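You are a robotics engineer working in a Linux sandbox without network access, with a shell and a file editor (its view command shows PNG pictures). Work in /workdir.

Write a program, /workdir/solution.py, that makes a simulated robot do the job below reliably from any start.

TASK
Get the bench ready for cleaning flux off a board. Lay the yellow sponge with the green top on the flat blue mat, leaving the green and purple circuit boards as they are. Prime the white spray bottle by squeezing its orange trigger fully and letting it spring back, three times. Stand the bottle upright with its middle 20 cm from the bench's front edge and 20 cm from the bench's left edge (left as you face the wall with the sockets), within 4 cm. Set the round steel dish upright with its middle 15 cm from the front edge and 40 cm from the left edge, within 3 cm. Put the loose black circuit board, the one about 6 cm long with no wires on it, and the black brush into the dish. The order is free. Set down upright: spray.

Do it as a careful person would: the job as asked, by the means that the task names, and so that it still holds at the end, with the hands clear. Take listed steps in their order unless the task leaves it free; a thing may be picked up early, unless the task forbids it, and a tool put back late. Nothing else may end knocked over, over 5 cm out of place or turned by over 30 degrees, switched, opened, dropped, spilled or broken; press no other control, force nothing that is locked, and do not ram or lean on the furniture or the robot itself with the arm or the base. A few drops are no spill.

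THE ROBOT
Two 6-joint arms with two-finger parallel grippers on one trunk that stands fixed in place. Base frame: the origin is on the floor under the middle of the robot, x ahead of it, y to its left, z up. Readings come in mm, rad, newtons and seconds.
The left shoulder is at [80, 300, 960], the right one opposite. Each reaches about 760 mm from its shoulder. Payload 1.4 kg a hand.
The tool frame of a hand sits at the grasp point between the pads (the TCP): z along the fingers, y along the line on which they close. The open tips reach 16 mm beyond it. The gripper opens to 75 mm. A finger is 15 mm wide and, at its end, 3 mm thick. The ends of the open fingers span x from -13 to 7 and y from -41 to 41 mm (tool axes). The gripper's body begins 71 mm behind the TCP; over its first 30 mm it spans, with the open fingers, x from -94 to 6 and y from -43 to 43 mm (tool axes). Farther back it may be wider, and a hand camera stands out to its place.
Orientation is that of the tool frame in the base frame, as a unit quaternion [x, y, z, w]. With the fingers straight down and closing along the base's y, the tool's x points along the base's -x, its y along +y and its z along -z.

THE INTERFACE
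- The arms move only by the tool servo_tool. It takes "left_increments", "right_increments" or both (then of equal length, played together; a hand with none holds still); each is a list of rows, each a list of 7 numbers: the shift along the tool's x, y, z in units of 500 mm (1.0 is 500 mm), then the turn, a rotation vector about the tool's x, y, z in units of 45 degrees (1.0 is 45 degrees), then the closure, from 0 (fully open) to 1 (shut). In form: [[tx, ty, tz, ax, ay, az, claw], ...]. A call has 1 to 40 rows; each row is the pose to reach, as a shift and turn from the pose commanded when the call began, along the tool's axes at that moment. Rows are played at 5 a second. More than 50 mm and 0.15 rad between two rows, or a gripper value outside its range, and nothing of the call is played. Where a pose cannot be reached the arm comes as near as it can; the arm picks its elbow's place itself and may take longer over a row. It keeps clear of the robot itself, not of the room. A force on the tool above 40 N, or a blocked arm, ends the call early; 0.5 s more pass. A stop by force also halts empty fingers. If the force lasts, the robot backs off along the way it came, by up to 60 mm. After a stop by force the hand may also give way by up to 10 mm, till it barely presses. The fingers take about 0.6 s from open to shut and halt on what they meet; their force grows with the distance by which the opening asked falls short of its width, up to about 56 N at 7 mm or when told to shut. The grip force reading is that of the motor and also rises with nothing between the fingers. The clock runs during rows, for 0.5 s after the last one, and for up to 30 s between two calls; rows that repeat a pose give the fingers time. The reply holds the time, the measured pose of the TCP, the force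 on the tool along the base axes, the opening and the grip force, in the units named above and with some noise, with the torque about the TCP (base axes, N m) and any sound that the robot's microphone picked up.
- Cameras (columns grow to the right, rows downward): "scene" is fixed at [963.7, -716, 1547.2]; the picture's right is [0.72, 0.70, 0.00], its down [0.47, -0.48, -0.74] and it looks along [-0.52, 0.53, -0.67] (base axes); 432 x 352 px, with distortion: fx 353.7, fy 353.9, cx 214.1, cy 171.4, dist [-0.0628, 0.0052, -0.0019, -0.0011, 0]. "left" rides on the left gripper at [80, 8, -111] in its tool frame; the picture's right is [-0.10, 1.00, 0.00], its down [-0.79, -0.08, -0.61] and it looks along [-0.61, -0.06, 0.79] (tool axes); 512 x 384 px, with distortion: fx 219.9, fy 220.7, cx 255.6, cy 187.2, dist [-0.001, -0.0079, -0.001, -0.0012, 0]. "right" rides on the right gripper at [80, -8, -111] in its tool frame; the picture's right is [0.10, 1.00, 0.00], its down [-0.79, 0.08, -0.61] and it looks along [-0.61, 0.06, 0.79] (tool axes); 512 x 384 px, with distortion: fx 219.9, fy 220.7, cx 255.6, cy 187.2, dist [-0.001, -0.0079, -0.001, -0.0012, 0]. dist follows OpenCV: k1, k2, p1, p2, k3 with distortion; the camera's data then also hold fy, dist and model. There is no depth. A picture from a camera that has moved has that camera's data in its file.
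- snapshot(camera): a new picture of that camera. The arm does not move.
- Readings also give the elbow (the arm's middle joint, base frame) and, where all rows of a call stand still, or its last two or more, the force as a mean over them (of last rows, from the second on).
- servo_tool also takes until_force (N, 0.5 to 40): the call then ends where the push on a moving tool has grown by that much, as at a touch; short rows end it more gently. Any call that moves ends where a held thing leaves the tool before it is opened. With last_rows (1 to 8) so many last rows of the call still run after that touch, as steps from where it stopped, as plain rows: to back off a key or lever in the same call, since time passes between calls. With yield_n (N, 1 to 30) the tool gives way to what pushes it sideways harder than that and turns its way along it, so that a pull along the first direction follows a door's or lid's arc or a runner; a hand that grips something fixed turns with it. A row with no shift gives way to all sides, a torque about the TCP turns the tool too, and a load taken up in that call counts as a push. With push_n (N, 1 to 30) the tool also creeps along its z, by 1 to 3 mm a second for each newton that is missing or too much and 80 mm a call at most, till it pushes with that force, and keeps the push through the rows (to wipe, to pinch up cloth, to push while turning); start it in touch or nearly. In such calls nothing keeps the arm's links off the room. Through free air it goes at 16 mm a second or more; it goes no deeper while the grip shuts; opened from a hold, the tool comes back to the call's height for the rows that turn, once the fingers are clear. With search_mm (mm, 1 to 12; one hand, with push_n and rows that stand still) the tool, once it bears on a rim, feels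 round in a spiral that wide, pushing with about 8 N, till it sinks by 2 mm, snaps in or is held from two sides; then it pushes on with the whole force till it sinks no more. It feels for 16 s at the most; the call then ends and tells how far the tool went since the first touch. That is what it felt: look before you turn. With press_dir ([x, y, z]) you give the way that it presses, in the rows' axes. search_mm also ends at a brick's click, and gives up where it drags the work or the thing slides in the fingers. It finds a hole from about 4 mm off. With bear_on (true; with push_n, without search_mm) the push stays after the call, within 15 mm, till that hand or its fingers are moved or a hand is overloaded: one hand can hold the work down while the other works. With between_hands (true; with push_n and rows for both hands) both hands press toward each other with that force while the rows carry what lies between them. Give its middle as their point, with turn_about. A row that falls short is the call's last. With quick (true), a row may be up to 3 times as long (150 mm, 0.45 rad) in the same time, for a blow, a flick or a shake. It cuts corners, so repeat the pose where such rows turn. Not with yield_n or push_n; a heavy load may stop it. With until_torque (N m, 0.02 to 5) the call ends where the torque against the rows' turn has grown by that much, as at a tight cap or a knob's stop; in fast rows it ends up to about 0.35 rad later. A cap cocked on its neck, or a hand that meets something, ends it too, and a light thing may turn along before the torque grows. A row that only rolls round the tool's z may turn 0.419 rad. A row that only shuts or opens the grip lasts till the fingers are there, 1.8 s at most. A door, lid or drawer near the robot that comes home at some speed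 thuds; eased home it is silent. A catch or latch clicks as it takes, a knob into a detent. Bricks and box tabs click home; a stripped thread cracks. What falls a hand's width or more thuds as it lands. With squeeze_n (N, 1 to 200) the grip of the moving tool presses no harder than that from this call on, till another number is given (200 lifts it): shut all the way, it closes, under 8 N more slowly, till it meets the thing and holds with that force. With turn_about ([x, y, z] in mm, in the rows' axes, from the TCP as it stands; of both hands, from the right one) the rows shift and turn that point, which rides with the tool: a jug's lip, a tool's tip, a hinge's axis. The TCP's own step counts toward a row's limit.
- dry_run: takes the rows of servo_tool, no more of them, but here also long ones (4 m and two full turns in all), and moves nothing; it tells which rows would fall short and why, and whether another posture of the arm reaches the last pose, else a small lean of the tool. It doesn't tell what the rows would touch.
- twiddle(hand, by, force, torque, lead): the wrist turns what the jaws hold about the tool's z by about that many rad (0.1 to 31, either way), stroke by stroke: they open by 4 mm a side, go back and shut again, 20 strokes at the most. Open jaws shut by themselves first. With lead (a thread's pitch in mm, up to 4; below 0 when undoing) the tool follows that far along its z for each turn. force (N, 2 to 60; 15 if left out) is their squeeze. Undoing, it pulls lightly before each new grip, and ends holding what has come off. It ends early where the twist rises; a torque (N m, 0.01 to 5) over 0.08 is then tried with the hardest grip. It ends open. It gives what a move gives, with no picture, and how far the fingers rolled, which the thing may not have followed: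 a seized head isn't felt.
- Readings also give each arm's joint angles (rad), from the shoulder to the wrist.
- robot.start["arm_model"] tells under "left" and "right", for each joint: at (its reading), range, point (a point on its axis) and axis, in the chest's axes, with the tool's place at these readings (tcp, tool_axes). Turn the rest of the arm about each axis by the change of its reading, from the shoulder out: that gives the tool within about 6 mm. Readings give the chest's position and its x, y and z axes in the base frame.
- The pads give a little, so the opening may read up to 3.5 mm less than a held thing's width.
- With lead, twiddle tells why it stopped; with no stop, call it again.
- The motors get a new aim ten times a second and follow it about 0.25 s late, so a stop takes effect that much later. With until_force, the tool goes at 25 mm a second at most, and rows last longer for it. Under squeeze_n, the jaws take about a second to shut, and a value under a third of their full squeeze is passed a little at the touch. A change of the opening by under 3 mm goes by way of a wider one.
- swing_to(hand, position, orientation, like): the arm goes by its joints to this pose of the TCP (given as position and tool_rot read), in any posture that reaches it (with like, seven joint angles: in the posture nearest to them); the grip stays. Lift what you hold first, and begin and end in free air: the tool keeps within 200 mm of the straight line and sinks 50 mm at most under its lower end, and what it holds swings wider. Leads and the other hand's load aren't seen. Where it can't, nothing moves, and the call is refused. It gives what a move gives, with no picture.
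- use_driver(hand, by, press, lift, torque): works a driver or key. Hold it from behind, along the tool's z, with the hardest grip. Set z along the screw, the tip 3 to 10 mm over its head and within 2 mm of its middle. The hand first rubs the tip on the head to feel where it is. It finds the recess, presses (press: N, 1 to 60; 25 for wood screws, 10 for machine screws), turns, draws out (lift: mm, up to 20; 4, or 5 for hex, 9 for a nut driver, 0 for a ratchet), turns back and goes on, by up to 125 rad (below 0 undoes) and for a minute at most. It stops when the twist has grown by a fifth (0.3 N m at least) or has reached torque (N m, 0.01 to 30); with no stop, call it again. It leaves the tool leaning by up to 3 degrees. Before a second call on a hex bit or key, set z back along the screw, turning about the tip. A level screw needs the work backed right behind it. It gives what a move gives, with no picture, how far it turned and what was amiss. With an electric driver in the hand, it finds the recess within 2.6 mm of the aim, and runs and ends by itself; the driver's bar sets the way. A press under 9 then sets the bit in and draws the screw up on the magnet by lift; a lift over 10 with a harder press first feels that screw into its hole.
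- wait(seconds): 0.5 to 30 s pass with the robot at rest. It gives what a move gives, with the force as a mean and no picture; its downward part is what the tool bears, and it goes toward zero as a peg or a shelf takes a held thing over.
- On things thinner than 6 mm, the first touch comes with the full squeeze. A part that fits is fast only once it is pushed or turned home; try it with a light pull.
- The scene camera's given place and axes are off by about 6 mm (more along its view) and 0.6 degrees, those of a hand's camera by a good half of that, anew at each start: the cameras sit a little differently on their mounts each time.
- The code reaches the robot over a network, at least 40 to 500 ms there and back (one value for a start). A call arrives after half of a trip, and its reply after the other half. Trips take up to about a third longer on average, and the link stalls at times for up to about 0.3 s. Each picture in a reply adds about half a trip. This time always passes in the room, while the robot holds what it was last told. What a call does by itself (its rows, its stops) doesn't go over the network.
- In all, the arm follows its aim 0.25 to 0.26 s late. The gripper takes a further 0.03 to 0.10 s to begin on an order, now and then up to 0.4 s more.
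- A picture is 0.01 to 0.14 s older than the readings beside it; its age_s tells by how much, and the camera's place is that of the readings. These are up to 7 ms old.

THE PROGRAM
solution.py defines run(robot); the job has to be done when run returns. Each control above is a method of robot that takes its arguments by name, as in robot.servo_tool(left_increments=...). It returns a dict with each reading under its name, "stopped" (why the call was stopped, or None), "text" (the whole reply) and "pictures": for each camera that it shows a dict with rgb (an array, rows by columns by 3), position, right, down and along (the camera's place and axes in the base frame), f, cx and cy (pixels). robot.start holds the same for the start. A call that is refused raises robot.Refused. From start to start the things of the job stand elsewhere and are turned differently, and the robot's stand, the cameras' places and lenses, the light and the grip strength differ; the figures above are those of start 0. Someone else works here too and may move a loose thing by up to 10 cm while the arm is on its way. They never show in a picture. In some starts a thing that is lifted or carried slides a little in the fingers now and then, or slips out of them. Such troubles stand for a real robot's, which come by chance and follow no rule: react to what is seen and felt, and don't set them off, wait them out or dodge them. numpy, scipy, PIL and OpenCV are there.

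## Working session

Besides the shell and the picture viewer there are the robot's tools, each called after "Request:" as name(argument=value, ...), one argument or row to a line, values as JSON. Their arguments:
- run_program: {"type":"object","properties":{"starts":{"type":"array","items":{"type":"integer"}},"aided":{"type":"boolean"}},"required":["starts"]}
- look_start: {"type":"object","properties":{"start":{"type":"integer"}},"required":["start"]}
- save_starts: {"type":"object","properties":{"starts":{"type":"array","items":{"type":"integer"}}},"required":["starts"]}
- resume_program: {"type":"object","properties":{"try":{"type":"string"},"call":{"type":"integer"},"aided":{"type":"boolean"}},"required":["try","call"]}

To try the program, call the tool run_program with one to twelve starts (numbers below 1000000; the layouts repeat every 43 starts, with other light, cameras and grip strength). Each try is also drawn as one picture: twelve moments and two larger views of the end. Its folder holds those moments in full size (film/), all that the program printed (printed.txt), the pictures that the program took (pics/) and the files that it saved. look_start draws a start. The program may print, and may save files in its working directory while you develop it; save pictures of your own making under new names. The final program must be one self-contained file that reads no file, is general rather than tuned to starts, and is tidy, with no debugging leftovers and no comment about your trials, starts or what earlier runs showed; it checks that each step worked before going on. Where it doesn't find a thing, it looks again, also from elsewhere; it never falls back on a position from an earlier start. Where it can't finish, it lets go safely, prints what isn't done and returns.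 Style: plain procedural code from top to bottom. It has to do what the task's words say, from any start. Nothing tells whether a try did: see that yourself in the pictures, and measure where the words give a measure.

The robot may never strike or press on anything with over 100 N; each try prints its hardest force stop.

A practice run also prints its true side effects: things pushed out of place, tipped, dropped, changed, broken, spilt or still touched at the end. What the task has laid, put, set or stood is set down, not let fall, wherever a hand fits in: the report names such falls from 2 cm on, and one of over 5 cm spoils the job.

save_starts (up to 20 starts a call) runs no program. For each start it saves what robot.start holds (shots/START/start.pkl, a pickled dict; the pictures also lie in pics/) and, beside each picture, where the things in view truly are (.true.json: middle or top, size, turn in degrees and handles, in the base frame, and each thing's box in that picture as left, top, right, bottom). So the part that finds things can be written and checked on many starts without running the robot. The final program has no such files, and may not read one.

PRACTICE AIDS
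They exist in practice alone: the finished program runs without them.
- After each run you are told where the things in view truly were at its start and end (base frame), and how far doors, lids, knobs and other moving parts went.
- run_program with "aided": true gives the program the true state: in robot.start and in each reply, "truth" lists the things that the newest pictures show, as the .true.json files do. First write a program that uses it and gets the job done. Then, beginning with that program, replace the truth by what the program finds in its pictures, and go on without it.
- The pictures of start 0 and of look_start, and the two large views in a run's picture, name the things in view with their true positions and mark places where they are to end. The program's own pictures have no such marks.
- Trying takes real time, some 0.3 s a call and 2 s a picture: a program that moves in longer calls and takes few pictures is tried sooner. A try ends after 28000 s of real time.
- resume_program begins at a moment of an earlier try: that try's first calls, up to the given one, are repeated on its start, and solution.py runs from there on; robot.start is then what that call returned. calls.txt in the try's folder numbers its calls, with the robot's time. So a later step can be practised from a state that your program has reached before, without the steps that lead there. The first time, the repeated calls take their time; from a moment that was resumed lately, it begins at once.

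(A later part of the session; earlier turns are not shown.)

```bash
cd /workdir; cat src/70_plan*
```

```text
# ---------------------------------------------------------------- planning

PINCH, TIP = np.array([2.0, 0.0, 10.0]), np.array([6.7, 0.0, 16.0])
TILTS = [0.0, 0.2, 0.4, 0.55, 0.7, 0.8, 0.87]
HANG = {"bottle": 13.0, "dish": 10.0}  # how much lower a heavy thing may hang than the readings tell


def grip_table(spots, heights, R, width, opening, cost, skew=0.0):
    """Grips that pinch at these spots, with the fingertips this high above the bench."""
    p = spots - R @ PINCH
    p[:, 2] = BENCH + heights - (R @ TIP)[:, 2]
    return [dict(zip(("p", "R", "width", "opening", "cost", "skew"), values))
            for values in zip(p, R, *[np.broadcast_to(column, len(p)) for column in (width, opening, cost, skew)])]


def grips(name):
    """The ways to hold a thing, in its own frame. A skew grip turns the thing by that much as the fingers shut."""
    if name == "sponge":
        azimuth, tilt, back, lean = grid([0, np.pi], TILTS, [0, 12, 24], [0, -0.15, 0.15, -0.28, 0.28])
        table = grip_table(-back[:, None] * heading(azimuth), 13 + 12 * np.abs(lean), turn(0, lean) @ aim(azimuth, tilt), 64, OPEN,
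                           tilt + (back / 18) ** 2 + 16 * np.abs(lean))
        return [grip for grip, usable in zip(table, (lean == 0) | ((back == 0) & (tilt < 0.6))) if usable]
    if name == "board":
        side, tilt, back, skew = grid(range(4), TILTS, [-2, 6, 14], [0, -0.2, 0.2, -0.4, 0.4])
        across = side % 2 == 0
        cost = tilt + np.where(across, (back / 12) ** 2, 0.5 + (back / 5) ** 2) + np.abs(skew) * np.where(across, 3, 11)
        return grip_table(-back[:, None] * heading(side * np.pi / 2), 2.5, aim(side * np.pi / 2, tilt), np.where(across, 29, 52),
                          np.where(across, 52 + 30 * np.abs(skew), OPEN), cost, skew)
    if name == "brush":
        azimuth, tilt, along, skew = grid([0, np.pi], TILTS, [0, -18, 18], [0, -0.25, 0.25, -0.5, 0.5, -0.75, 0.75])
        return grip_table(along[:, None] * heading(0 * along), 2.5, aim(azimuth, tilt), 9, 40 + 30 * np.abs(skew),
                          tilt + np.abs(along) / 25 + 3 * np.abs(skew) + 3 * (np.abs(skew) > 0.6), skew)
    if name == "dish":
        angle, side, tilt = grid(np.arange(24) * np.pi / 12, [-1, 1], TILTS[:5])
        R = turn(2, angle) @ turn(1, 0.3) @ aim(side * np.pi / 2, tilt)
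        return grip_table(69.5 * heading(angle), 20, R, 3, 36, tilt)
    azimuth, tilt, skew = grid([0, np.pi], [0.6, 0.8, 1.0, 1.2, 1.4], [0, -0.22, 0.22, -0.45, 0.45])
    blind = (azimuth == 0) * np.maximum(1 - tilt, 0)  # from high up behind it, the head hides its orange parts
    head = [dict(p=(BENCH + 208) * UP, R=aim(a, t), width=22, opening=OPEN, cost=1.5 * (t - 0.6) + 2.5 * abs(k) + 4 * b, skew=k)
            for a, t, k, b in zip(azimuth, tilt, skew, blind) if abs(k) < 0.3 or a == 0 or t < 0.9]
    side, lean, tilt = grid([-1, 1], [-0.15, 0, 0.15], [1.35, 1.5])
    return head + [dict(p=(BENCH + 156) * UP - 7 * R[:, 2], R=R, width=31, opening=47, cost=2.8 + abs(k), skew=0)
                   for R, k in zip(aim(side * (np.pi / 2 - lean), tilt), lean)]


def trigger_grips():
    """The ways to have one finger before the trigger and the other behind the neck, under the head's tail."""
    side, tilt = grid([-1, 1], [1.35, 1.5])
    return [dict(p=[14, 0, BENCH + 149] + 2 * R[:, 2], R=R, width=62, opening=OPEN, cost=3 * (1.5 - t), skew=0)
            for R, t in zip(aim(side * np.pi / 2, tilt), tilt)]


def hand_at(grip, poses, lift=0.0):
    """Where the hand is when it holds a thing at these poses."""
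    R = turn(2, poses[..., 2])
    return R @ grip["p"] + poses * [1, 1, 0] + np.multiply.outer(lift, UP), R @ grip["R"]


def as_held(grip, pose):
    """The pose that a thing takes when the fingers shut on it."""
    spot = (grip["p"] + grip["R"] @ PINCH)[:2]
    return np.r_[pose[:2] + (turn(2, pose[2]) - turn(2, pose[2] + grip["skew"]))[:2, :2] @ spot, pose[2] + grip["skew"]]


def way_out(name, R):
    """From a grip to the free air next to it."""
    if name == "bottle":
        return -85 * R[..., 2]
    return 60 * UP - 25 * R[..., 2] * [1, 1, 0]


def reach_room(hand, name, grip, poses, lift, width):
    """Room to reach and clearance from other things for the hand at a thing and on its way in."""
    p, R = hand_at(grip, poses, lift)
    q, room = solve(hand, np.array([p + share * way_out(name, R) for share in (0, 0.4, 1)]), np.array([R] * 3))
    room = np.where(cramped(q), -1, room).min(0)
    return room, (clearance(hand, q, width, name).min(0) if np.any(room > 0) else room)


def footprint(name):
    """Points on the outline and the underside of a thing."""
    x, y = grid(*[np.arange(-78, 79, 3.0)] * 2)
    points = np.c_[x, y, 0 * x + BENCH]
    depth = -np.min([outside(points, np.zeros(3), shape) for shape in SHAPES[name]], 0)
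    return points[(depth >= 0) & (((depth < 3) & ((x + y) % 6 == 0)) | ((x % 18 == 0) & (y % 18 == 0)))]


def spread_out(name, poses, lift):
    """The footprint at each of these poses."""
    return footprint(name) @ np.swapaxes(turn(2, poses[..., 2]), -1, -2) + (poses * [1, 1, 0] + np.multiply.outer(lift, UP))[..., None, :]


def thing_gap(name, poses, lift):
    return gaps(spread_out(name, poses, lift), name, False).min(-1)


def goal_spot(name):
    return on_bench(*{"bottle": (200, 200), "dish": (150, 400)}[name])


def middle_ahead(name):
    """How far ahead of its pose a thing's middle will be in the end; each squeeze draws the bottle a little toward its trigger."""
    return (17.0 - 4 * S["squeezes"]) * (name == "bottle")


def goals(name):
    """Poses at which a thing may be set down for good, the height of the surface there and the cost of each."""
    if name == "sponge":
        u, v, yaw = grid(np.arange(-124, 125, 4.0), np.arange(-56, 57, 4.0), np.arange(18) * np.pi / 18)
        poses = placed(np.c_[u, v, 0 * u], S["mat"]) + np.outer(yaw + S["mat"][2], UP)
        poses = poses[np.min([outside(poses, S["things"][board], SHAPES[board][0]) for board in ("green", "purple")], 0) > 36]
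        x, y = grid(np.linspace(-44, 44, 9), np.linspace(-30, 30, 11))
        under = np.c_[x, y, 0 * x] @ np.swapaxes(turn(2, poses[:, 2]), 1, 2) + poses[:, None] * [1, 1, 0]
        share = ramp(outside(under, S["mat"], (0, *MAT_SIZE / 2, 0)), 3, -3).mean(1)
        poses, share = poses[share > 0.62], share[share > 0.62]
        gap = thing_gap(name, poses, 0.0)
        poses, cost = poses[gap > 4.5], (14 * (1 - share) + 0.3 * np.maximum(9 - gap, 0))[gap > 4.5]
        return np.vstack([poses, poses + np.pi * UP]), MAT_TOP - BENCH, np.r_[cost, cost]
    if name in IN_DISH:
        yaw, side = grid(np.arange(36) * np.pi / 18, [-1, 1] if name == "board" else [0])
        poses = S["things"]["dish"] * [1, 1, 0] + 31 * side[:, None] * heading(yaw + np.pi / 2) + np.outer(yaw, UP)
        other = "brush" if name == "board" else "board"
        if in_dish(other):
            gap = outside(spread_out(name, poses, 0.0), S["things"][other], SHAPES[other][0]).min(-1)
            return poses, IN_DISH[name], 0.3 * np.maximum(7 - gap, 0)
        toward = np.arctan2(*(S["things"]["dish"] - foot("right"))[1::-1])
        return poses, IN_DISH[name], 1.5 * wrap(yaw - toward, np.pi) ** 2
    angle, off, yaw = grid(np.arange(6) * np.pi / 3, [0, 12], np.arange(24) * np.pi / 12)
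    distinct = (off > 0) | (angle == 0)
    poses = goal_spot(name) * [1, 1, 0] + off[:, None] * heading(angle) + np.outer(yaw, UP) - middle_ahead(name) * heading(yaw)
    poses, cost = poses[distinct], off[distinct] / 8
    if name == "bottle" and S["squeezes"] < 3:
        ease = np.max([np.minimum(*reach_room(hand, name, grip, poses, 0.0, OPEN)) for hand in SIDE for grip in trigger_grips()], 0)
        toward = np.arctan2(*(goal_spot(name) - foot("left"))[1::-1])
        cost += 5 * (ease < 12) + wrap(poses[:, 2] - toward - np.pi / 2, np.pi) ** 2 + 0.3 * (np.sin(poses[:, 2]) < 0)
        cost += 1.5 * (np.cos(poses[:, 2] - np.arctan2(*(goal_spot(name) - S["eye"])[1::-1])) > 0.88)
    cost += 0.3 * np.maximum(8 - outside(spread_out(name, poses, 0.0), S["mat"], (0, *MAT_SIZE / 2, 0)).min(-1), 0)
    free = thing_gap(name, poses, 0.0) > 8
    return poses[free], 0.0, cost[free]


def spare_spots(name):
    """Free places on the bench where a thing can wait, as goals gives them."""
    back, right, yaw = grid(np.arange(90, 300, 40), np.arange(70, 850, 45), np.arange(12) * np.pi / 6)
    poses = np.array([on_bench(*spot) for spot in zip(back, right)]) * [1, 1, 0] + np.outer(yaw, UP)
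    free = (thing_gap(name, poses, 0.0) > 35) & (outside(poses, S["mat"], (0, *MAT_SIZE / 2, 0)) > 75)
    for other in ("bottle", "dish"):
        free &= (other == name) | (np.linalg.norm((poses - goal_spot(other))[:, :2], axis=1) > 150)
    return poses[free], 0.0, np.linalg.norm((poses - S["things"][name])[free, :2], axis=1) / 200


def surface(name):
    """How high above the bench a thing lies."""
    return IN_DISH[name] if in_dish(name) else (MAT_TOP - BENCH) * on_mat(S["things"][name], -10)


def carry_path(hand, name, grip, start, goal):
    """Poses and heights along which a held thing goes to its goal, as low as the things on the way let it; or None."""
    best, hang = (np.inf, None), HANG.get(name, 0.0)
    lifts = np.array([20.0, 29, 38, 48, 58, 70]) + hang
    across = np.cross((goal - start) * [1, 1, 0], UP)
    across /= np.linalg.norm(across) + 1e-6
    short = wrap(goal[2] - start[2])
    for bow, twist in zip(*grid([0, -90, 90, -180, 180], [short, short - np.copysign(2 * np.pi, short)])):
        share = np.linspace(0, 1, int((np.linalg.norm((goal - start)[:2]) + 2 * abs(bow)) / 20 + abs(twist) / 0.08) + 3)[:, None]
        poses = start + share * np.r_[(goal - start)[:2], twist] + bow * np.sin(np.pi * share) * across
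        back = (poses[:, :2] - S["bench"][:2]) @ heading(S["bench"][2])[:2]
        left = (poses[:, :2] - S["bench"][:2]) @ heading(S["bench"][2] + np.pi / 2)[:2]
        if abs(bow) / 6 >= best[0] or back.min() < min(back[0], back[-1], 60) - 1 or left.max() > max(left[0], left[-1], -60) + 1:
            continue
        stack = np.broadcast_to(poses[:, None], (len(poses), len(lifts), 3))
        q, room = solve(hand, *hand_at(grip, stack, lifts))
        if room.max(1).min() < 0:
            continue
        gap = np.minimum(thing_gap(name, stack, lifts - hang), clearance(hand, q, grip["width"], name))
        need = np.minimum(12, np.minimum(gap[0].max() - 1 + 40 * share, gap[-1].max() - 1 + 40 * (1 - share)))
        if not (gap >= need).any(1).all():
            continue
        least = lifts[(gap >= need).argmax(1)]
        if name in IN_DISH and np.linalg.norm((goal - S["things"]["dish"])[:2]) < 58:
            least[-1] = max(least[-1], 58)
        steps = np.abs(np.subtract.outer(np.arange(len(poses)), np.arange(len(poses))))
        heights = (least - 12 * np.maximum(steps - 1, 0)).max(1)
        q, room = solve(hand, *hand_at(grip, poses, heights))
        cost = heights.max() * (3 if hang else 0.5) + abs(bow) / 6
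        if room.min() > 2 and np.abs(np.diff(q, axis=0)).max() < 0.4 and not cramped(q).any() and cost < best[0]:
            best = cost, (poses, heights)
    return best[1]


def strain(room, gap):
    """The cost of working close to the arm's limits or to other things."""
    return np.where((room > 3) & (gap > 1), np.maximum(15 - room, 0) / 8 + np.maximum(14 - gap, 0) / 6, np.inf)


def ease_at(hand, name, grip, poses, level, costs):
    """The cost of setting a thing down, or taking it up, at each of the poses; only the most promising are fully checked."""
    total = costs + strain(solve(hand, *hand_at(grip, poses, level))[1], 99)
    order = np.argsort(total)[:60]
    room, gap = reach_room(hand, name, grip, poses[order], level, min(grip["width"] + 12, OPEN))
    checked = np.full(len(poses), np.inf)
    checked[order] = total[order] + strain(room + 99 * (room > 3), gap + 8)
    return checked


def load_point(grip):
    """Where the weight of the held thing acts, in the tool frame."""
    return -(grip["p"] * [1, 1, 0]) @ grip["R"]


def droop(name, hand, grip, poses):
    """The cost of bearing a thing at these poses where the arm gives so far under it that it may count as blocked."""
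    worst = 0.0
    for q in solve(hand, *hand_at(grip, poses))[0] if name == "bottle" else []:
        R = chain(hand, np.array([q, q - GIVE * levers(hand, q, load_point(grip))]))[1]
        worst = max(worst, Rotation.from_matrix(R[0].T @ R[1]).magnitude())
    return 80 * max(worst - 0.155, 0)


def taking_cost(name, hand, grip):
    """The cost of bringing a hand to a grip on a thing where it lies. Grips like those that have failed cost more."""
    pose = as_held(grip, S["things"][name])
    p, R = hand_at(grip, pose)
    if solve(hand, p, R)[1] < 0:
        return np.inf
    cost = grip["cost"] + strain(*reach_room(hand, name, grip, pose, surface(name), grip["opening"]))
    cost += 9 * bool(grip["skew"] and thing_gap(name, pose, 0.0) < 2)
    cost += 0.8 * sum((name, hand) == miss[:2] and np.linalg.norm(miss[2] - grip["R"]) < 0.4 for miss in S["misses"])
    return cost + 9 * any(name == "dish" and outside(p, S["things"][other], SHAPES[other][0]) < 28 for other in contents())


def plan(name, targets):
    """The best hand, grip and goal for moving a thing to one of the targets; or None."""
    poses, level, costs = targets
    options = []
    for hand in SIDE if len(poses) else []:
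        for grip in grips(name):
            start, cost = as_held(grip, S["things"][name]), taking_cost(name, hand, grip)
            if np.isfinite(cost):
                total = cost + ease_at(hand, name, grip, poses, level, costs + 0.15 * np.abs(wrap(poses[:, 2] - start[2])))
                options += [(total[k] + droop(name, hand, grip, np.array([start, poses[k]])), hand, grip, start, poses[k])
                            for k in np.argsort(total)[:12:4] if np.isfinite(total[k])]
    for cost, hand, grip, start, goal in sorted(options, key=lambda option: option[0])[:40]:
        path = carry_path(hand, name, grip, start, goal)
        if path is not None:
            return {"name": name, "hand": hand, "grip": grip, "goal": goal, "level": level, "path": path, "cost": cost}
    return None


def out_of_the_way(other, move):
    """Targets for a thing at which it does not hinder a planned move."""
    p, R = hand_at(move["grip"], *move["path"])
    p, R = np.vstack([p, p + way_out(move["name"], R)]), np.vstack([R, R])
    p, R, arm = true_chain(move["hand"], solve(move["hand"], p, R)[0])
    balls = hand_balls(OPEN)
    swept = np.concatenate([p[:, None] + balls[:, :3] @ np.swapaxes(R, 1, 2), arm], 1)
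    radii = np.broadcast_to(np.r_[balls[:, 3], np.full(arm.shape[1], 42)], swept.shape[:2])
    low = swept[..., 2] - radii < BENCH + SHAPES[other][-1][4] + 25
    poses, level, costs = spare_spots(other)
    if other in HANG:
        final = goals(other)
        poses, costs = np.vstack([poses, final[0]]), np.r_[costs + 3, final[2]]
    gap = np.array([(outside(swept[low], pose, SHAPES[other][0]) - radii[low]).min(initial=99) for pose in poses])
    free = (gap > 15) & (np.linalg.norm((poses - S["things"][other])[:, :2], axis=1) > 30)
    return poses[free], level, (costs + np.maximum(35 - gap, 0) / 10)[free]


def next_move(name, loose):
    """The move that brings a thing to its goal; else one that takes a loose thing out of its way, or lays it down for a better grip."""
    targets = goals(name)
    loose = [other for other in loose if other != name and other in S["seen"] and not in_dish(other)
             and not (other == "dish" and name in IN_DISH)]
    if not len(targets[0]):
        for other in loose if name in HANG else []:
            if outside(spread_out(other, S["things"][other], 0.0), goal_spot(name), (0, 0, 0, 65 if name == "bottle" else 85)).min() < 0:
                return plan(other, spare_spots(other))
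        return None
    direct = plan(name, targets)
    endings = [(grip["cost"] + ease_at(hand, name, grip, *targets).min(), hand, grip) for hand in SIDE for grip in grips(name)
               if name == "sponge" or (direct is None and not grip["skew"])]
    endings = sorted([ending for ending in endings if np.isfinite(ending[0])], key=lambda ending: ending[0])
    enough = min([ending[0] - 4.2 for ending in endings] + [targets[2].min()]) + 6.5 if name == "sponge" else 7.0
    if direct and (direct["cost"] < enough or S["detours"].get(name, 0) > 2):
        return direct
    S["detours"][name] = S["detours"].get(name, 0) + 1
    for other in loose:
        pose = S["things"].pop(other)
        freed = plan(name, goals(name))
        S["things"][other] = pose
        move = freed and freed["cost"] < enough and plan(other, out_of_the_way(other, freed))
        if move:
            return move
    poses, level, costs = spare_spots(name)
    onward = [cost + ease_at(hand, name, grip, poses, level, costs) for cost, hand, grip in endings[:12] if cost < enough]
    return (onward and plan(name, (poses, level, np.min(onward, 0)))) or direct
```

```bash
cd /workdir; cat src/80_do* src/90_main*
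```

```text
# ---------------------------------------------------------------- handling

SQUEEZE = {"sponge": 3.5, "board": 30, "brush": 35, "dish": 200, "bottle": 200}
RELEASE = {"sponge": 11, "board": 12, "brush": 12, "dish": 20, "bottle": 50}  # how much wider than the thing the fingers open
WEIGHT = {"bottle": 1.0, "dish": 0.65}


def lag(hand):
    """How far the hand is from where it is aimed."""
    return hand_pose(hand)[0] - aimed(hand)[0]


def grip_pose(name, grip):
    return hand_at(grip, as_held(grip, S["things"][name]), surface(name))


def look_again(name, hand, views):
    """Measures a thing from the hand that stands before it. Tells whether it is still where it was."""
    before = S["things"][name]
    views.append(look(hand))
    if name == "bottle":
        across = np.cross(aimed(hand)[1][:, 2], UP)
        pose, score = fit_bottle(views, before, across / np.linalg.norm(across))
        report("fit", pose - before, score)  # debug
        if score > 0.5:
            keep(name, pose, views[-1])
            return apart(pose, before) < 25
    if not spot_in(name, views[-1]):
        report("not seen", name)  # debug
        S["doubt"].add(name)
        return False
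    report("hover", name, S["things"][name] - before)  # debug
    return name != "bottle" and apart(S["things"][name], before) < 20


def reach_for(name, hand, grip):
    """Puts the open fingers round a thing, looking at it on the way. If that fails, takes them away again and tells so."""
    views = []
    for view in close_views(name, S["things"][name], 2, hand) if name == "bottle" else []:
        if spot_in(name, view):
            views.append(view)
            break
    p, R = grip_pose(name, grip)
    q, room = solve(hand, p + way_out(name, R), R)
    if room < 0 or clearance(hand, q) < 0 or not (park(other_hand(hand)) and travel(hand, q)):
        return False
    for share, step in ((0.6, 12), (0, 7)):
        S["tag"] = f"hover {share} {name}"  # debug
        if not look_again(name, hand, views):
            break
        room, gap = reach_room(hand, name, grip, as_held(grip, S["things"][name]), surface(name), grip["opening"])
        if room < -1 or gap < -3:
            report("no room", room, gap)  # debug
            break
        p, R = grip_pose(name, grip)
        if share == 0:
            set_grip(hand, grip["opening"], 1)
        if not straight(hand, p + share * way_out(name, R), R, step) or np.linalg.norm(lag(hand)) > 20:
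            report("blocked", lag(hand))  # debug
            break
        settle(hand, 1.5, 3 if share else 2)
        if np.linalg.norm(lag(hand)) > 7:
            report("blocked", lag(hand))  # debug
            break
        if share == 0:
            return True
    back_out(name, hand, aimed(hand)[0] - p)
    return False


def centre_on_bottle(hand, grip):
    """Goes with the bottle's neck between the open fingers, until it leans on neither of them."""
    for _ in range(4):
        pose, score = refit_bottle(look(hand), S["things"]["bottle"])
        if score < 0.55:
            return
        note("bottle", pose)
        (p, R), (now_p, now_R) = hand_at(grip, pose), hand_pose(hand)
        report("centre", (p - now_p) @ R, Rotation.from_matrix(R.T @ now_R).magnitude(), score)  # debug
        askew = Rotation.from_matrix(R.T @ now_R).magnitude() > 0.25 and solve(hand, p, R)[1] > 0
        if abs((p - now_p) @ R[:, 1]) < 2.5 and np.linalg.norm(p - now_p) < 5 and not askew:
            return
        straight(hand, p, R if askew else aimed(hand)[1], 4)
        settle(hand, 1.5, 2)


def let_go(name, hand, grip):
    """Hands a thing's weight over to what it stands on, opens the fingers and takes them away."""
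    if S[hand]["load"]:
        follow(hand, [S[hand]["aim"]] * 6, load=0.0)
    open_to(hand, min(grip["width"] + RELEASE[name], grip["opening"]))
    report("opened", lag(hand), S["reply"][hand + "_force"])  # debug
    if name == "bottle" and grip["opening"] < 60:  # round the neck, the fingers first have to get clear of the head above them
        p, R = aimed(hand)
        straight(hand, p - 10 * UP - 7 * R[:, 2], R, 5)
        centre_on_bottle(hand, dict(grip, p=grip["p"] - 10 * UP - 7 * grip["R"][:, 2]))
    back_out(name, hand)


def back_out(name, hand, already=0.0):
    """Takes the open fingers away from a thing and opens them fully."""
    p, R = aimed(hand)
    straight(hand, p + way_out(name, R) - already, R, 12)
    set_grip(hand, OPEN, 1)
    swing(hand, S[hand]["aim"])


def holds(hand, grip):
    """Whether the fingers stand as far apart as the thing makes them; a sponge gives a good deal."""
    least = 36 if grip["width"] > 60 else max(grip["width"] - 6, 1)
    return least < S["reply"][hand + "_grip_width"] < grip["width"] + 6


def held_pose(hand, grip):
    """Where the thing in the hand is."""
    p, R = hand_pose(hand)
    turned = R @ grip["R"].T
    yaw = np.arctan2(turned[1, 0], turned[0, 0])
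    return np.r_[(p - turn(2, yaw) @ grip["p"])[:2], yaw]


def carry(hand, grip, poses, heights):
    """Lifts the held thing and takes it along a path, a stretch at a time. Tells whether it arrived."""
    q = solve(hand, *hand_at(grip, poses, heights))[0]
    stops = not straight(hand, *hand_at(grip, poses[0], heights[0]), 8)
    report("  lifted", lag(hand), S["reply"][hand + "_force"])  # debug
    for first in range(1, len(q), 8):
        if holds(hand, grip):
            settle(hand, 5, 3)
        if stops > 2 or not holds(hand, grip) or np.linalg.norm(lag(hand)) > 20:
            return False
        stretch = list(q[first:first + 8])
        stops += not follow(hand, stretch + stretch[-1:])
        carried()  # debug
    if holds(hand, grip):
        settle(hand, 3, 2)
    return holds(hand, grip) and np.linalg.norm((held_pose(hand, grip) - poses[-1])[:2]) < 25


def over_dish(hand, goal):
    """The goal, put right by a last look at the dish; or None if the dish is not there."""
    before = S["things"]["dish"]
    if not (spot_in("dish", look(hand), within=21) or spot_in("dish", look("scene"))):
        return None
    moved = (S["things"]["dish"] - before) * [1, 1, 0]
    report("dish", moved)  # debug
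    return goal + moved if np.linalg.norm(moved) < 25 else None


def lower(name, hand, grip, pose, level):
    """Lowers the held thing until the surface bears it. Tells whether its way down was free."""
    p, R = hand_at(grip, pose, level)
    straight(hand, np.r_[p[:2], aimed(hand)[0][2]], R, 8)
    straight(hand, p + (9 + HANG.get(name, 0)) * UP, R, 8)
    report("above", lag(hand), S["reply"][hand + "_force"])  # debug
    if name in IN_DISH and lag(hand)[2] > 14:
        return False
    settle(hand, 2, 3)
    report("settled", lag(hand), S["reply"][hand + "_force"])  # debug
    straight(hand, p - (0 if name in HANG else 3) * UP, R, 4)
    report("down", lag(hand), S["reply"][hand + "_force"])  # debug
    return True


def shift(move):
    """Picks a thing up and sets it down as planned; where it can't go there, puts it back. Tells whether it got there."""
    name, hand, grip, goal = move["name"], move["hand"], move["grip"], move["goal"]
    report("move", name, hand, S["things"][name], goal, move["cost"], np.arccos(-grip["R"][2, 2]), grip["width"], move["path"][1].max())  # debug
    if not reach_for(name, hand, grip):
        return False
    start, level = as_held(grip, S["things"][name]), surface(name)
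    path = carry_path(hand, name, grip, start, goal)
    if path is not None:
        set_grip(hand, 0, 2, squeeze_n=SQUEEZE[name])
    report("grip", path is not None, S["reply"][hand + "_grip_width"], S["reply"][hand + "_gripper_force"], lag(hand))  # debug
    if path is None or not holds(hand, grip):
        open_to(hand, grip["opening"])
        back_out(name, hand)
        return False
    if name in WEIGHT:
        S[hand]["load at"] = load_point(grip)
        follow(hand, [S[hand]["aim"]] * 6, load=WEIGHT[name])
        report("  borne", lag(hand), S["reply"][hand + "_force"])  # debug
    arrived = carry(hand, grip, *path)
    report("carried", arrived, S["reply"][hand + "_grip_width"], lag(hand))  # debug
    S["tag"] = "held " + name  # debug
    if arrived and name in IN_DISH and move["level"] > 0:
        goal = over_dish(hand, goal)
    else:  # debug
        look(hand)  # debug
    arrived = arrived and goal is not None and lower(name, hand, grip, goal, move["level"])
    if not arrived and holds(hand, grip):
        here = np.linalg.norm((path[0] - held_pose(hand, grip)) * [1, 1, 0], axis=1).argmin()
        back = carry(hand, grip, path[0][here::-1], path[1][here::-1])
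        if holds(hand, grip):
            lower(name, hand, grip, start if back else held_pose(hand, grip), level)
    note(name, held_pose(hand, grip))
    let_go(name, hand, grip)
    S["tag"] = "left " + name  # debug
    if name in ("sponge", "dish"):
        spot_in(name, look(hand), within=30)
    else:  # debug
        look(hand)  # debug
    return arrived


def prime(hand, grip):
    """Squeezes the trigger to its stop and lets it come back, until three strokes are counted. Tells whether they are."""
    report("prime", hand, np.arccos(-grip["R"][2, 2]))  # debug
    if not reach_for("bottle", hand, grip):
        return False
    S["tag"] = "priming"  # debug
    look(hand)  # debug
    while S["squeezes"] < 3:
        squeezed = set_grip(hand, 0, 5, squeeze_n=32)
        report("trigger", squeezed, S["reply"][hand + "_gripper_force"], trig(), lag(hand))  # debug
        set_grip(hand, min(squeezed + 7, OPEN), 1)
        pushes_back = S["reply"][hand + "_gripper_force"] > 1.5
        report("  half", S["reply"][hand + "_grip_width"], S["reply"][hand + "_gripper_force"], trig())  # debug
        set_grip(hand, OPEN, 5)
        centre_on_bottle(hand, grip)
        report("  open", trig())  # debug
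        if not (43 < squeezed < 55 and pushes_back):
            break
        S["squeezes"] += 1
    back_out("bottle", hand)
    S["seen close"].discard("bottle")
    return S["squeezes"] >= 3


# ---------------------------------------------------------------- the job

ROUNDS = 20
JOBS = {"sponge": "laying the sponge on the mat", "bottle": "standing the bottle at its place", "priming": "priming the bottle",
        "dish": "setting the dish at its place", "board": "putting the board into the dish", "brush": "putting the brush into the dish"}


def glance():
    """Parks the arms and notes what the scene camera shows outside the dish. Gives the picture."""
    for hand in SIDE:
        park(hand)
    S["tag"] = "review"  # debug
    view, settled = look("scene"), contents()
    S["seen"], mat = set(), find_mat(view)
    if mat is not None and np.linalg.norm((mat - S["mat"])[:2]) > 10:
        report("mat", mat - S["mat"])  # debug
        for name in {"green", "purple"} & set(S["things"]):
            note(name, S["things"][name] + (mat - S["mat"]) * [1, 1, 0])
        S["mat"] = mat
    if "sponge" in S["things"] and on_mat(S["things"]["sponge"], -30):  # its green top could pass for a board's
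        settled += [name for name in ("green", "purple") if name in S["things"]]
    for name in HIDDEN_BY:
        if name not in settled:
            spot_in(name, view, True)
    check()  # debug
    S["tag"] = "search"  # debug
    if "bottle" not in S["seen"]:
        search("bottle")
    return view


def review():
    """Finds all things anew, with the hands' cameras where the scene camera does not show them."""
    seen_close = set(S["seen close"])
    view = glance()
    for name in sorted((S["doubt"] | (seen_close - S["seen close"])) & S["seen"] & set(MOVABLE)):
        report("confirm", name)  # debug
        confirm(name)
    S["doubt"] = set()
    if ("dish" in S["seen"] or search("dish")) and not S["seen"] >= set(IN_DISH):
        S["tag"] = "inside"  # debug
        look_into_dish()
    S["tag"] = "search"  # debug
    for name in HIDDEN_BY:
        if name not in S["seen"] and name not in HANG and (name in MOVABLE or name not in S["things"]):
            report("search", name)  # debug
            if not (in_dish(name) and spot_in(name, view, True)):
                search(name)


def finished(job):
    if job == "priming":
        return S["squeezes"] >= 3
    if job not in S["seen"]:
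        return False
    pose = S["things"][job]
    if job in IN_DISH:
        return in_dish(job)
    if job == "sponge":
        boards = [name for name in ("green", "purple") if name in S["things"]]
        return on_mat(pose, 4) and all(outside(spread_out(job, pose, 0.0), S["things"][name], SHAPES[name][0]).min() > -5 for name in boards)
    middle = pose[:2] + middle_ahead(job) * heading(pose[2])[:2]
    return np.linalg.norm(middle - goal_spot(job)[:2]) < (26 if job == "bottle" else 23 if contents() else 18)


def attempt(job, loose, last_resort):
    """Makes one move toward a job, for which the loose things may be shifted. Tells whether there was one to make."""
    name = "bottle" if job == "priming" else job
    needed = {name, *{"sponge": ["green", "purple"], "board": ["dish"], "brush": ["dish"]}.get(job, [])}
    if name not in S["seen"] or not needed <= set(S["things"]):
        return False
    if job == "priming":
        cost, hand, grip = min([(taking_cost(name, hand, grip), hand, grip) for hand in SIDE for grip in trigger_grips()], key=lambda c: c[0])
        if cost < 4:
            if not prime(hand, grip):
                S["misses"].append((name, hand, grip["R"]))
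            return True
        if not last_resort:
            return False
    move = next_move(name, loose)
    if not move:
        return False
    S["urgent"] = job if move["name"] != name else None
    if not shift(move):
        S["misses"].append((move["name"], move["hand"], move["grip"]["R"]))
    return True


def get_bearings():
    """Finds the mat and the bench, and measures the errors of arms and cameras. Tells whether that worked."""
    spot_in("bottle", make_view("scene", S["robot"].start["pictures"]["scene"]), True)
    for hand in ("right", "left"):
        park(hand)
    for seed in range(4):
        view = look("scene")
        mat = find_mat(view)
        front = None if mat is None else find_front(view, mat)
        if front is None:
            continue
        S["mat"], S["bench"] = mat, front
        glance()
        S["tag"] = "cal"  # debug
        if survey(seed):
            S["seen close"], S["calibrated"] = set(), True
            return True
    return False


def run(robot):
    begin(robot)
    if not get_bearings():
        print("Nothing is done: the mat and the bench's edges could not be made out.")
        return
    for tries_left in range(ROUNDS, -1, -1):
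        review()
        jobs = sorted([job for job in JOBS if not finished(job)], key=lambda job: job != S["urgent"])
        unfinished = [name for name in MOVABLE if name in jobs]
        if not (tries_left and (any(attempt(job, unfinished, False) for job in jobs) or any(attempt(job, MOVABLE, True) for job in jobs))):
            break
    for hand in SIDE:
        park(hand)
    print("Not done: " + "; ".join(JOBS[job] for job in jobs) + "." if jobs else "All done.")
    final()  # debug
```

```bash
cd /workdir; cat src/00_head* src/10_kin* src/20_move*; cat dev/k22.py
```

```text
"""Gets the bench ready for cleaning flux off a board. Lengths are in mm and angles in rad, in the base frame."""
import cv2
import numpy as np
from scipy.ndimage import map_coordinates
from scipy.optimize import least_squares, minimize
from scipy.spatial.transform import Rotation

BENCH = 800.0
MAT_SIZE, MAT_TOP = np.array([260.0, 140.0]), BENCH + 4

# The room that each thing takes, as upright boxes with round corners: place along it, half length, half width, rounding, height.
SHAPES = {"bottle": [(0, 15, 0, 27, 140), (10, 35, 0, 17, 227)], "dish": [(0, 0, 0, 75, 43)], "sponge": [(0, 40, 25, 7, 35)],
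          "board": [(0, 26, 14.5, 0, 13)], "brush": [(0, 68, 6, 0, 21)], "green": [(0, 35, 23, 0, 16)], "purple": [(0, 22, 16, 0, 8)]}
MOVABLE = ["bottle", "sponge", "dish", "board", "brush"]
IN_DISH = {"board": 13.0, "brush": 31.0}  # how high above the bench they come to lie in the dish

S = {}  # the robot, its last reply, what it was last told and all that has been measured


# ---------------------------------------------------------------- the arms

SIDE = {"left": -1.0, "right": 1.0}
Q_LOW = np.array([-2.583, -1.536, 0.035, -1.536, 0.035, -2.059])
Q_HIGH = np.array([3.019, 2.059, 3.054, 1.536, 3.107, 2.059])
UPPER_ARM, FOREARM, FOREARM_BEND = 264.0, np.hypot(245.0, 60.0), np.arctan2(60.0, 245.0)
WRIST = 74.0
TOOL = np.array([44.0, 0.0, 166.3])
DOWN = np.diag([-1.0, 1.0, -1.0])
UP = np.array([0.0, 0.0, 1.0])
OPEN = 75.0
FINGERTIPS = np.array([[6.0, -39.0, 16.0], [6.0, 39.0, 16.0]])
HAND_OUTLINE = [np.array([[6, 37 * s, 16], [6, 41 * s, 16], [8, 60 * s, -55], [8, 63 * s, -74], [-45, 60 * s, -85], [-60, 35 * s, -71]], float)
                for s in (-1, 1)] + [np.array([[8, -60, -68], [8, 60, -68], [-30, 50, -140], [-30, -50, -140]], float)]

# What sets an arm apart from its readings: joint zeros, shift and tilt of its foot, turn and shift of its camera.
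ARM_MEAN = np.array([0, 0.022, 0, 0.01, 0, 0, 0, 0, 0, 0, -0.02, 0, 0, 0, 0, 0, 0, 0])
ARM_SPREAD = np.array([0.012, 0.015, 0.015, 0.035, 0.035, 0.04, 8, 6, 4, 0.007, 0.007, 0.007] + [0.005] * 3 + [2.5] * 3)


def turn(axis, angle):
    """Rotation matrix (or a stack of them) about the base's x, y or z."""
    c, s = np.cos(angle), np.sin(angle)
    i, j = (axis + 1) % 3, (axis + 2) % 3
    R = np.zeros(np.shape(angle) + (3, 3))
    R[..., axis, axis], R[..., i, i], R[..., j, j], R[..., i, j], R[..., j, i] = 1, c, c, -s, s
    return R


def spin(vector):
    return Rotation.from_rotvec(vector).as_matrix()


def heading(angle):
    return turn(2, angle)[..., 0]


def grid(*ranges):
    """All combinations of the given values, as one array for each range."""
    return [values.ravel() for values in np.meshgrid(*ranges, indexing="ij")]


def wrap(angle, period=2 * np.pi):
    return (angle + period / 2) % period - period / 2


def aim(azimuth, tilt, roll=0.0):
    """Tool axes with the fingers leaning from straight down toward the azimuth."""
    return turn(2, azimuth) @ turn(1, -tilt) @ DOWN @ turn(2, roll)


def foot(hand):
    return np.array([60.0, -300.0 * SIDE[hand], 960.0])


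def chain(hand, q):
    """TCP, tool axes and points along the arm, for one set of joint angles or for many."""
    q, s = np.asarray(q), SIDE[hand]
    plane = turn(2, s * q[..., 0])
    forearm = q[..., 1] + q[..., 2]
    elbow = foot(hand) + 20.0 * plane[..., 0] + UPPER_ARM * (plane @ turn(1, q[..., 1]))[..., 2]
    knuckle = elbow + FOREARM * (plane @ turn(1, forearm - FOREARM_BEND))[..., 2]
    link = plane @ turn(1, forearm + q[..., 3] - np.pi)
    wrist = knuckle - WRIST * link[..., 2]
    R = link @ turn(0, -s * (q[..., 4] - np.pi / 2)) @ turn(2, -s * q[..., 5]) @ DOWN
    points = [wrist, wrist + 48 * link[..., 0], (wrist + knuckle) / 2] + [knuckle + (elbow - knuckle) * k / 5 for k in range(6)]
    return wrist + R @ TOOL, R, np.stack(points, -2)


def sag(q):
    """How far the wrist gives under the weight of the hand."""
    bend = np.zeros(np.shape(q))
    bend[..., 3] = -0.01 * np.sin(q[..., 1] + q[..., 2] + q[..., 3] - np.pi)
    return bend


def true_chain(hand, q, arm=None):
    """As chain, with the arm's measured errors put in."""
    arm = S["arm"][hand] if arm is None else arm
    p, R, points = chain(hand, np.asarray(q) + arm[:6] + sag(np.asarray(q)))
    tilt, origin = spin(arm[9:12]), foot(hand)
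    return (p - origin) @ tilt.T + origin + arm[6:9], tilt @ R, (points - origin) @ tilt.T + origin + arm[6:9]


def angles(hand, p, R):
    """The inverse of chain, and by how much the arm could still stretch."""
    s = SIDE[hand]
    w = p - foot(hand) - R @ TOOL
    azimuth = np.arctan2(w[..., 1], w[..., 0])
    M = turn(2, -azimuth) @ R @ DOWN
    pitch = np.arctan2(M[..., 0, 2], M[..., 2, 2])
    r, z = np.hypot(w[..., 0], w[..., 1]) - 20.0 + WRIST * np.sin(pitch), w[..., 2] + WRIST * np.cos(pitch)
    span = np.hypot(r, z)
    bend = np.arccos(np.clip((span ** 2 - UPPER_ARM ** 2 - FOREARM ** 2) / (2 * UPPER_ARM * FOREARM), -1, 1))
    shoulder = np.arctan2(r, z) - np.arctan2(FOREARM * np.sin(bend), UPPER_ARM + FOREARM * np.cos(bend))
    elbow = bend + FOREARM_BEND
    q = [s * azimuth, shoulder, elbow, pitch + np.pi - shoulder - elbow,
         np.pi / 2 + s * np.arcsin(np.clip(M[..., 1, 2], -1, 1)), -s * np.arctan2(M[..., 1, 0], M[..., 1, 1])]
    return np.stack(q, -1), UPPER_ARM + FOREARM - span


def solve(hand, p, R):
    """Joint readings that put the real hand at a pose, and the room that the arm has left there (below 0: none)."""
    arm = S["arm"][hand]
    tilt = spin(arm[9:12])
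    q, stretch = angles(hand, foot(hand) + (p - foot(hand) - arm[6:9]) @ tilt, tilt.T @ R)
    q = q - arm[:6] - sag(q)
    return q, np.minimum(stretch, 150 * np.minimum(q - Q_LOW, Q_HIGH - q).min(-1))


def cramped(q):
    """Whether the arm is folded so far that it comes close to itself."""
    return (q[..., 1] < -0.55) | (q[..., 2] > 2.85)


def joints(hand):
    return np.delete(np.array(S["reply"][hand + "_joint angles"], float), 2)


def hand_pose(hand):
    return true_chain(hand, joints(hand))[:2]


# ---------------------------------------------------------------- moving

# By how much each joint trails its command; how much more for each mm of lever; how far it gives for each mm of the bottle's lever.
FRICTION = np.array([2.5, 1.0, 7.0, 3.8, 4.2, 4.6]) * 1e-3
FRICTION_BY_LEVER = np.array([0, 2.4, 0, 1.9, 3.0, 0]) * 1e-5
GIVE = np.array([0, 6.5, 7.4, 52, 50, 50]) * 1e-5


def hand_balls(width):
    """The hand as balls (x, y, z, radius) in the tool frame."""
    balls = [(x, y, -88, 22) for x in (-12, -44, -76) for y in (-28, 0, 28)]
    balls += [(-44, 0, -125, 36), (82, 0, -115, 19), (45, 0, -125, 12), (10, 0, -135, 12)]
    for s in (-1, 1):
        y = s * width / 2
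        balls += [(3, y + 2 * s, 12, 4), (-4, y + 2 * s, 12, 4), (1, y + 3 * s, 2, 5), (-13, y + 3 * s, 2, 5),
                  (-2, y + 3 * s, -11, 8), (-22, y + 3 * s, -12, 8), (-6, y + 7 * s, -30, 12), (-36, y + 7 * s, -29, 12),
                  (-8, y + 11 * s, -58, 18), (-38, y + 9 * s, -55, 18), (-58, y + 9 * s, -45, 13), (-76, y + 9 * s, -62, 20)]
    return np.array(balls, float)


def outside(points, pose, shape):
    """How far points lie outside a rounded box, seen from above."""
    along, half_length, half_width, rounding = shape[:4]
    local = np.abs((points[..., :2] - pose[:2]) @ turn(2, pose[2])[:2, :2] - [along, 0]) - [half_length, half_width]
    return np.linalg.norm(np.maximum(local, 0), axis=-1) + np.minimum(local.max(-1), 0) - rounding


def in_dish(name):
    things = S["things"]
    return name in IN_DISH and name in things and "dish" in things and np.linalg.norm((things[name] - things["dish"])[:2]) < 58


def contents():
    return [name for name in IN_DISH if in_dish(name)]


def gaps(points, but=None, ground=True):
    """Distance of points from the things, the bench, the tools along its back and the robot's own plate."""
    z = points[..., 2]
    gap = np.maximum(points[..., 0] - 165, z - 915)
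    if ground:
        gap = np.minimum(gap, z - BENCH)
    if "bench" in S:
        back = (points[..., :2] - S["bench"][:2]) @ heading(S["bench"][2])[:2]
        gap = np.minimum(gap, np.maximum(435 - back, z - BENCH - 55))
        if "bottle" not in S["seen"]:  # it may stand anywhere
            gap = np.minimum(gap, np.maximum(30 - back, z - BENCH - 227))
    for name, pose in S["things"].items():
        for shape in SHAPES[name] if name != but and not (but == "dish" and in_dish(name)) else []:
            out, up = outside(points, pose, shape), z - BENCH - shape[4] - (IN_DISH[name] if in_dish(name) else 0)
            if name == "dish" and but in IN_DISH:
                out = np.abs(out + 2) - 2
            gap = np.minimum(gap, np.hypot(np.maximum(out, 0), np.maximum(up, 0)) + np.minimum(np.maximum(out, up), 0))
    return gap


def clearance(hand, q, width=OPEN, at=None):
    """The least distance of arm and hand from everything else; at a thing, its fingers may come down to the bench."""
    p, R, arm = true_chain(hand, q)
    balls = hand_balls(width)
    points = p[..., None, :] + balls[:, :3] @ np.swapaxes(R, -1, -2)
    gap = np.minimum(gaps(points, at, False), points[..., 2] - BENCH + 50.0 * (balls[:, 2] > -40) * (at is not None)) - balls[:, 3]
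    return np.minimum(gap.min(-1), gaps(arm).min(-1) - 42)


def route(hand, start, goal, margin):
    """Joint angles to pass through so that the arm keeps clear of things, or None."""
    ends = clearance(hand, np.array([start, goal]))

    def free(a, b):
        q = np.linspace(a, b, int(np.abs(b - a).max() / 0.03) + 2)
        need = np.minimum(ends[0] - 1 + 100 * np.abs(q - start).max(1), ends[1] - 1 + 100 * np.abs(q - goal).max(1))
        return (clearance(hand, q) >= np.minimum(need, margin)).all()

    if free(start, goal):
        return [start, goal]
    rng = np.random.default_rng(0)
    low, high = np.maximum(Q_LOW + 0.05, [-1.3, -0.55, 0.5, -2, 0, -3]), np.minimum(Q_HIGH - 0.05, [1.3, 3, 2.4, 2, 4, 3])
    trees = [[[start]], [[goal]]]
    for k in range(4000):
        mine, other = trees[k % 2], trees[1 - k % 2]
        branch = mine[rng.integers(len(mine))]
        q = np.clip(branch[-1] + rng.normal(0, rng.choice([0.1, 0.3]), 6), low, high)
        if not free(branch[-1], q):
            continue
        mine.append(branch + [q])
        near = min(other, key=lambda path: np.abs(path[-1] - q).sum())
        if free(q, near[-1]):
            whole = mine[-1] + near[::-1] if k % 2 == 0 else near + mine[-1][::-1]
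            way, i = [start], 0
            while i < len(whole) - 1:
                i = next(j for j in range(len(whole) - 1, i, -1) if j == i + 1 or free(whole[i], whole[j]))
                way.append(whole[i])
            return way
    return None


def levers(hand, q, point):
    """The lever that a weight at this point of the tool frame has on each joint."""
    p, R, _ = chain(hand, q + np.vstack([np.zeros(6), 1e-3 * np.eye(6)]))
    z = (p + R @ point)[:, 2]
    return (z[0] - z[1:]) / 1e-3


def friction(hand, q):
    return FRICTION + FRICTION_BY_LEVER * np.abs(levers(hand, q, np.zeros(3)))


def command(hand, eased=False):
    """The joint angles to ask for so that the soft arm comes to its aim; eased, so that it just stays there."""
    state = S[hand]
    q, lever = state["aim"], levers(hand, state["aim"], state["load at"])
    lead = np.where(eased & (np.abs(lever) > 60), 0.8 * np.sign(lever), state["lead"])
    return q + lead * friction(hand, q) + state["trim"] - state["load"] * GIVE * lever


def follow(hand, path, load=None, pace=49.0, **options):
    """Plays joint angles as rows. The load (in bottles) that the hand bears changes evenly on the way. Tells whether they all ran."""
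    state = S[hand]
    loads = np.linspace(state["load"], state["load"] if load is None else load, len(path) + 1)[1:]
    for first in range(0, len(path), 30):
        p0, R0 = state["told"]
        poses = [state["told"]]
        for q, borne in zip(path[first:first + 30], loads[first:]):
            state["trim"] = state["trim"] * (borne / state["load"] if borne < state["load"] else 1.0)
            state.update(lead=np.clip(state["lead"] + 2 * (q - state["aim"]) / friction(hand, q), -1, 1), aim=q, load=borne)
            poses += between(poses[-1], chain(hand, command(hand))[:2], pace, pace / 331)
        if Rotation.from_matrix(poses[-1][1].T @ chain(hand, state["aim"])[1]).magnitude() > 0.15:
            poses += between(poses[-1], chain(hand, command(hand, True))[:2], 49, 0.148)  # far from its command, it counts as blocked
        rows = [[*(R0.T @ (p - p0) / 500).tolist(), *(Rotation.from_matrix(R0.T @ R).as_rotvec() * 4 / np.pi).tolist(), state["grip"]]
                for p, R in poses[1:41]]
        try:
            S["reply"] = S["robot"].servo_tool(**{hand + "_increments": rows}, **options)
        except S["robot"].Refused:
            go_on_from(hand, joints(hand))
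            return False
        state["told"] = poses[len(rows)]
        if S["reply"]["stopped"]:
            report("stopped:", S["reply"]["stopped"])  # debug
            hanging = state["load"] and "blocked" in S["reply"]["stopped"]
            go_on_from(hand, state["aim"] if hanging else joints(hand))
            state["load"] *= "left the tool" not in S["reply"]["stopped"]
            return False
    return True


def go_on_from(hand, q):
    S[hand].update(aim=q, told=chain(hand, q)[:2], lead=np.zeros(6), trim=np.zeros(6))


def swing(hand, q):
    """Commands a pose close by outright, so that the steps which follow start from a known one."""
    p, R, _ = chain(hand, q)
    try:
        S["reply"] = S["robot"].swing_to(hand=hand, position=p.tolist(), orientation=Rotation.from_matrix(R).as_quat().tolist(),
                                         like=np.insert(q, 2, 0).tolist())
    except S["robot"].Refused:
        q = joints(hand)
    go_on_from(hand, q)


def between(a, b, step, turn_step):
    """Poses on the straight way from a to b, without a."""
    twist = Rotation.from_matrix(a[1].T @ b[1]).as_rotvec()
    count = int(max(np.linalg.norm(b[0] - a[0]) / step, np.linalg.norm(twist) / turn_step)) + 1
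    return [(a[0] + (b[0] - a[0]) * k / count, a[1] @ spin(twist * k / count)) for k in range(1, count + 1)]


def aimed(hand):
    return true_chain(hand, S[hand]["aim"])[:2]


def straight(hand, p, R=None, step=20.0, **options):
    """Moves the real hand along a straight line."""
    now = aimed(hand)
    path = [solve(hand, *pose)[0] for pose in between(now, (p, now[1] if R is None else R), step, step / 250)]
    return follow(hand, path + path[-1:], **options)


def joint_path(hand, way, step):
    path = []
    for a, b in zip(way, way[1:]):
        p, R, _ = chain(hand, np.linspace(a, b, 21))
        turned = Rotation.from_matrix(np.swapaxes(R[:-1], 1, 2) @ R[1:]).magnitude()
        count = int(20 * max(np.linalg.norm(np.diff(p, axis=0), axis=1).max(), 330 * turned.max()) / step) + 1
        path += list(np.linspace(a, b, count + 1)[1:]) + [b]
    return path


def travel(hand, q):
    """Takes the empty hand to these joint angles, round whatever stands in the way."""
    way = route(hand, S[hand]["aim"], q, 45.0) or route(hand, S[hand]["aim"], q, 15.0)
    if way is None:
        return False
    S[hand]["trim"] = np.zeros(6)
    if not follow(hand, joint_path(hand, way, 36.0) + [q]):
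        return False
    if np.abs(joints(hand) - q).max() > 0.05:
        swing(hand, q)
    return np.abs(joints(hand) - q).max() < 0.08


def settle(hand, within=1.5, tries=4):
    """Adds to the command until the soft joints have brought the hand where it is aimed."""
    state = S[hand]
    if state["aim"][2] < 0.72:  # with the elbow nearly straight, fine corrections overshoot
        within, tries = max(within, 4.5), tries + 2
    for _ in range(tries):
        (p, R), (wanted_p, wanted_R) = hand_pose(hand), aimed(hand)
        if np.linalg.norm(p - wanted_p) < within and Rotation.from_matrix(R.T @ wanted_R).magnitude() < within / 80:
            break
        off = state["aim"] - joints(hand)
        off *= (np.abs(off) > 0.0015) & (not S["reply"]["stopped"])  # after a stop the arm sags until it is told again
        state["trim"] = np.clip(state["trim"] + np.where(off * state["lead"] < 0, 0.4, 0.75) * off, -0.07, 0.07)
        state["lead"] = np.where(off != 0, np.sign(off), state["lead"])
        follow(hand, [state["aim"]] * 2, pace=6.0)


def set_grip(hand, width, rows=4, **options):
    """Asks for an opening, with the arm at rest, and gives the opening that is reached."""
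    S[hand]["grip"] = float(np.clip(1 - width / OPEN, 0, 1))
    follow(hand, [S[hand]["aim"]] * rows, **options)
    return S["reply"][hand + "_grip_width"]


def open_to(hand, width):
    """Opens the fingers and waits until they are there."""
    for _ in range(3):
        if set_grip(hand, width, 3) > width - 1.5:
            break
        report("slow to open", width, S["reply"][hand + "_grip_width"])  # debug


def park(hand):
    """Folds the arm away to its own side, clear of the bench and of the scene camera's view."""
    s = SIDE[hand]
    q = angles(hand, np.array([200.0, -s * 420, 1060]), aim(-s * 0.7, 0.35))[0]
    return np.abs(joints(hand) - q).max() < 0.05 or travel(hand, q)


def begin(robot):
    S.clear()
    S.update({"robot": robot, "reply": robot.start, "arm": {hand: ARM_MEAN.copy() for hand in SIDE}, "scene": np.zeros(6),
              "eye": np.array(robot.start["pictures"]["scene"]["position"], float), "mount": {}, "things": {}, "seen": set(),
              "seen close": set(), "doubt": set(), "empty": [], "calibrated": False, "squeezes": 0, "misses": [], "detours": {}, "urgent": None})
    for hand in SIDE:
        S[hand] = {"grip": 0.0, "load": 0.0, "load at": np.zeros(3)}
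        go_on_from(hand, joints(hand))
        make_view(hand, robot.start["pictures"][hand])


from lib import *
import lib
from multiprocessing import Pool
def one(s):
    true_world(s);S['seen']=set(S['things']);t=goals('sponge')
    best=[]
    for hand in SIDE:
        for g in grips('sponge'):
            c=g['cost']+ease_at(hand,'sponge',g,*t)
            if np.isfinite(c.min()): best.append((c.min(),share(t[0][c.argmin()])))
    seq=[]
    for k in range(4):
        m=next_move('sponge',MOVABLE);note(m['name'],m['goal']);seq.append(m['name'][:2]+m['hand'][0])
        if finished('sponge'): break
    p=S['things']['sponge'];ins=-outside(p,S['mat'],(0,130,70,0))
    return f"{s}: {'+'.join(seq)} {share(p):.2f}/{min(best)[1]:.2f} in{ins:.0f} c{m['cost']:.1f}/{min(best)[0]:.1f}"
if __name__=='__main__':
    with Pool(2) as p: print(" | ".join(p.map(one,range(42))))
```

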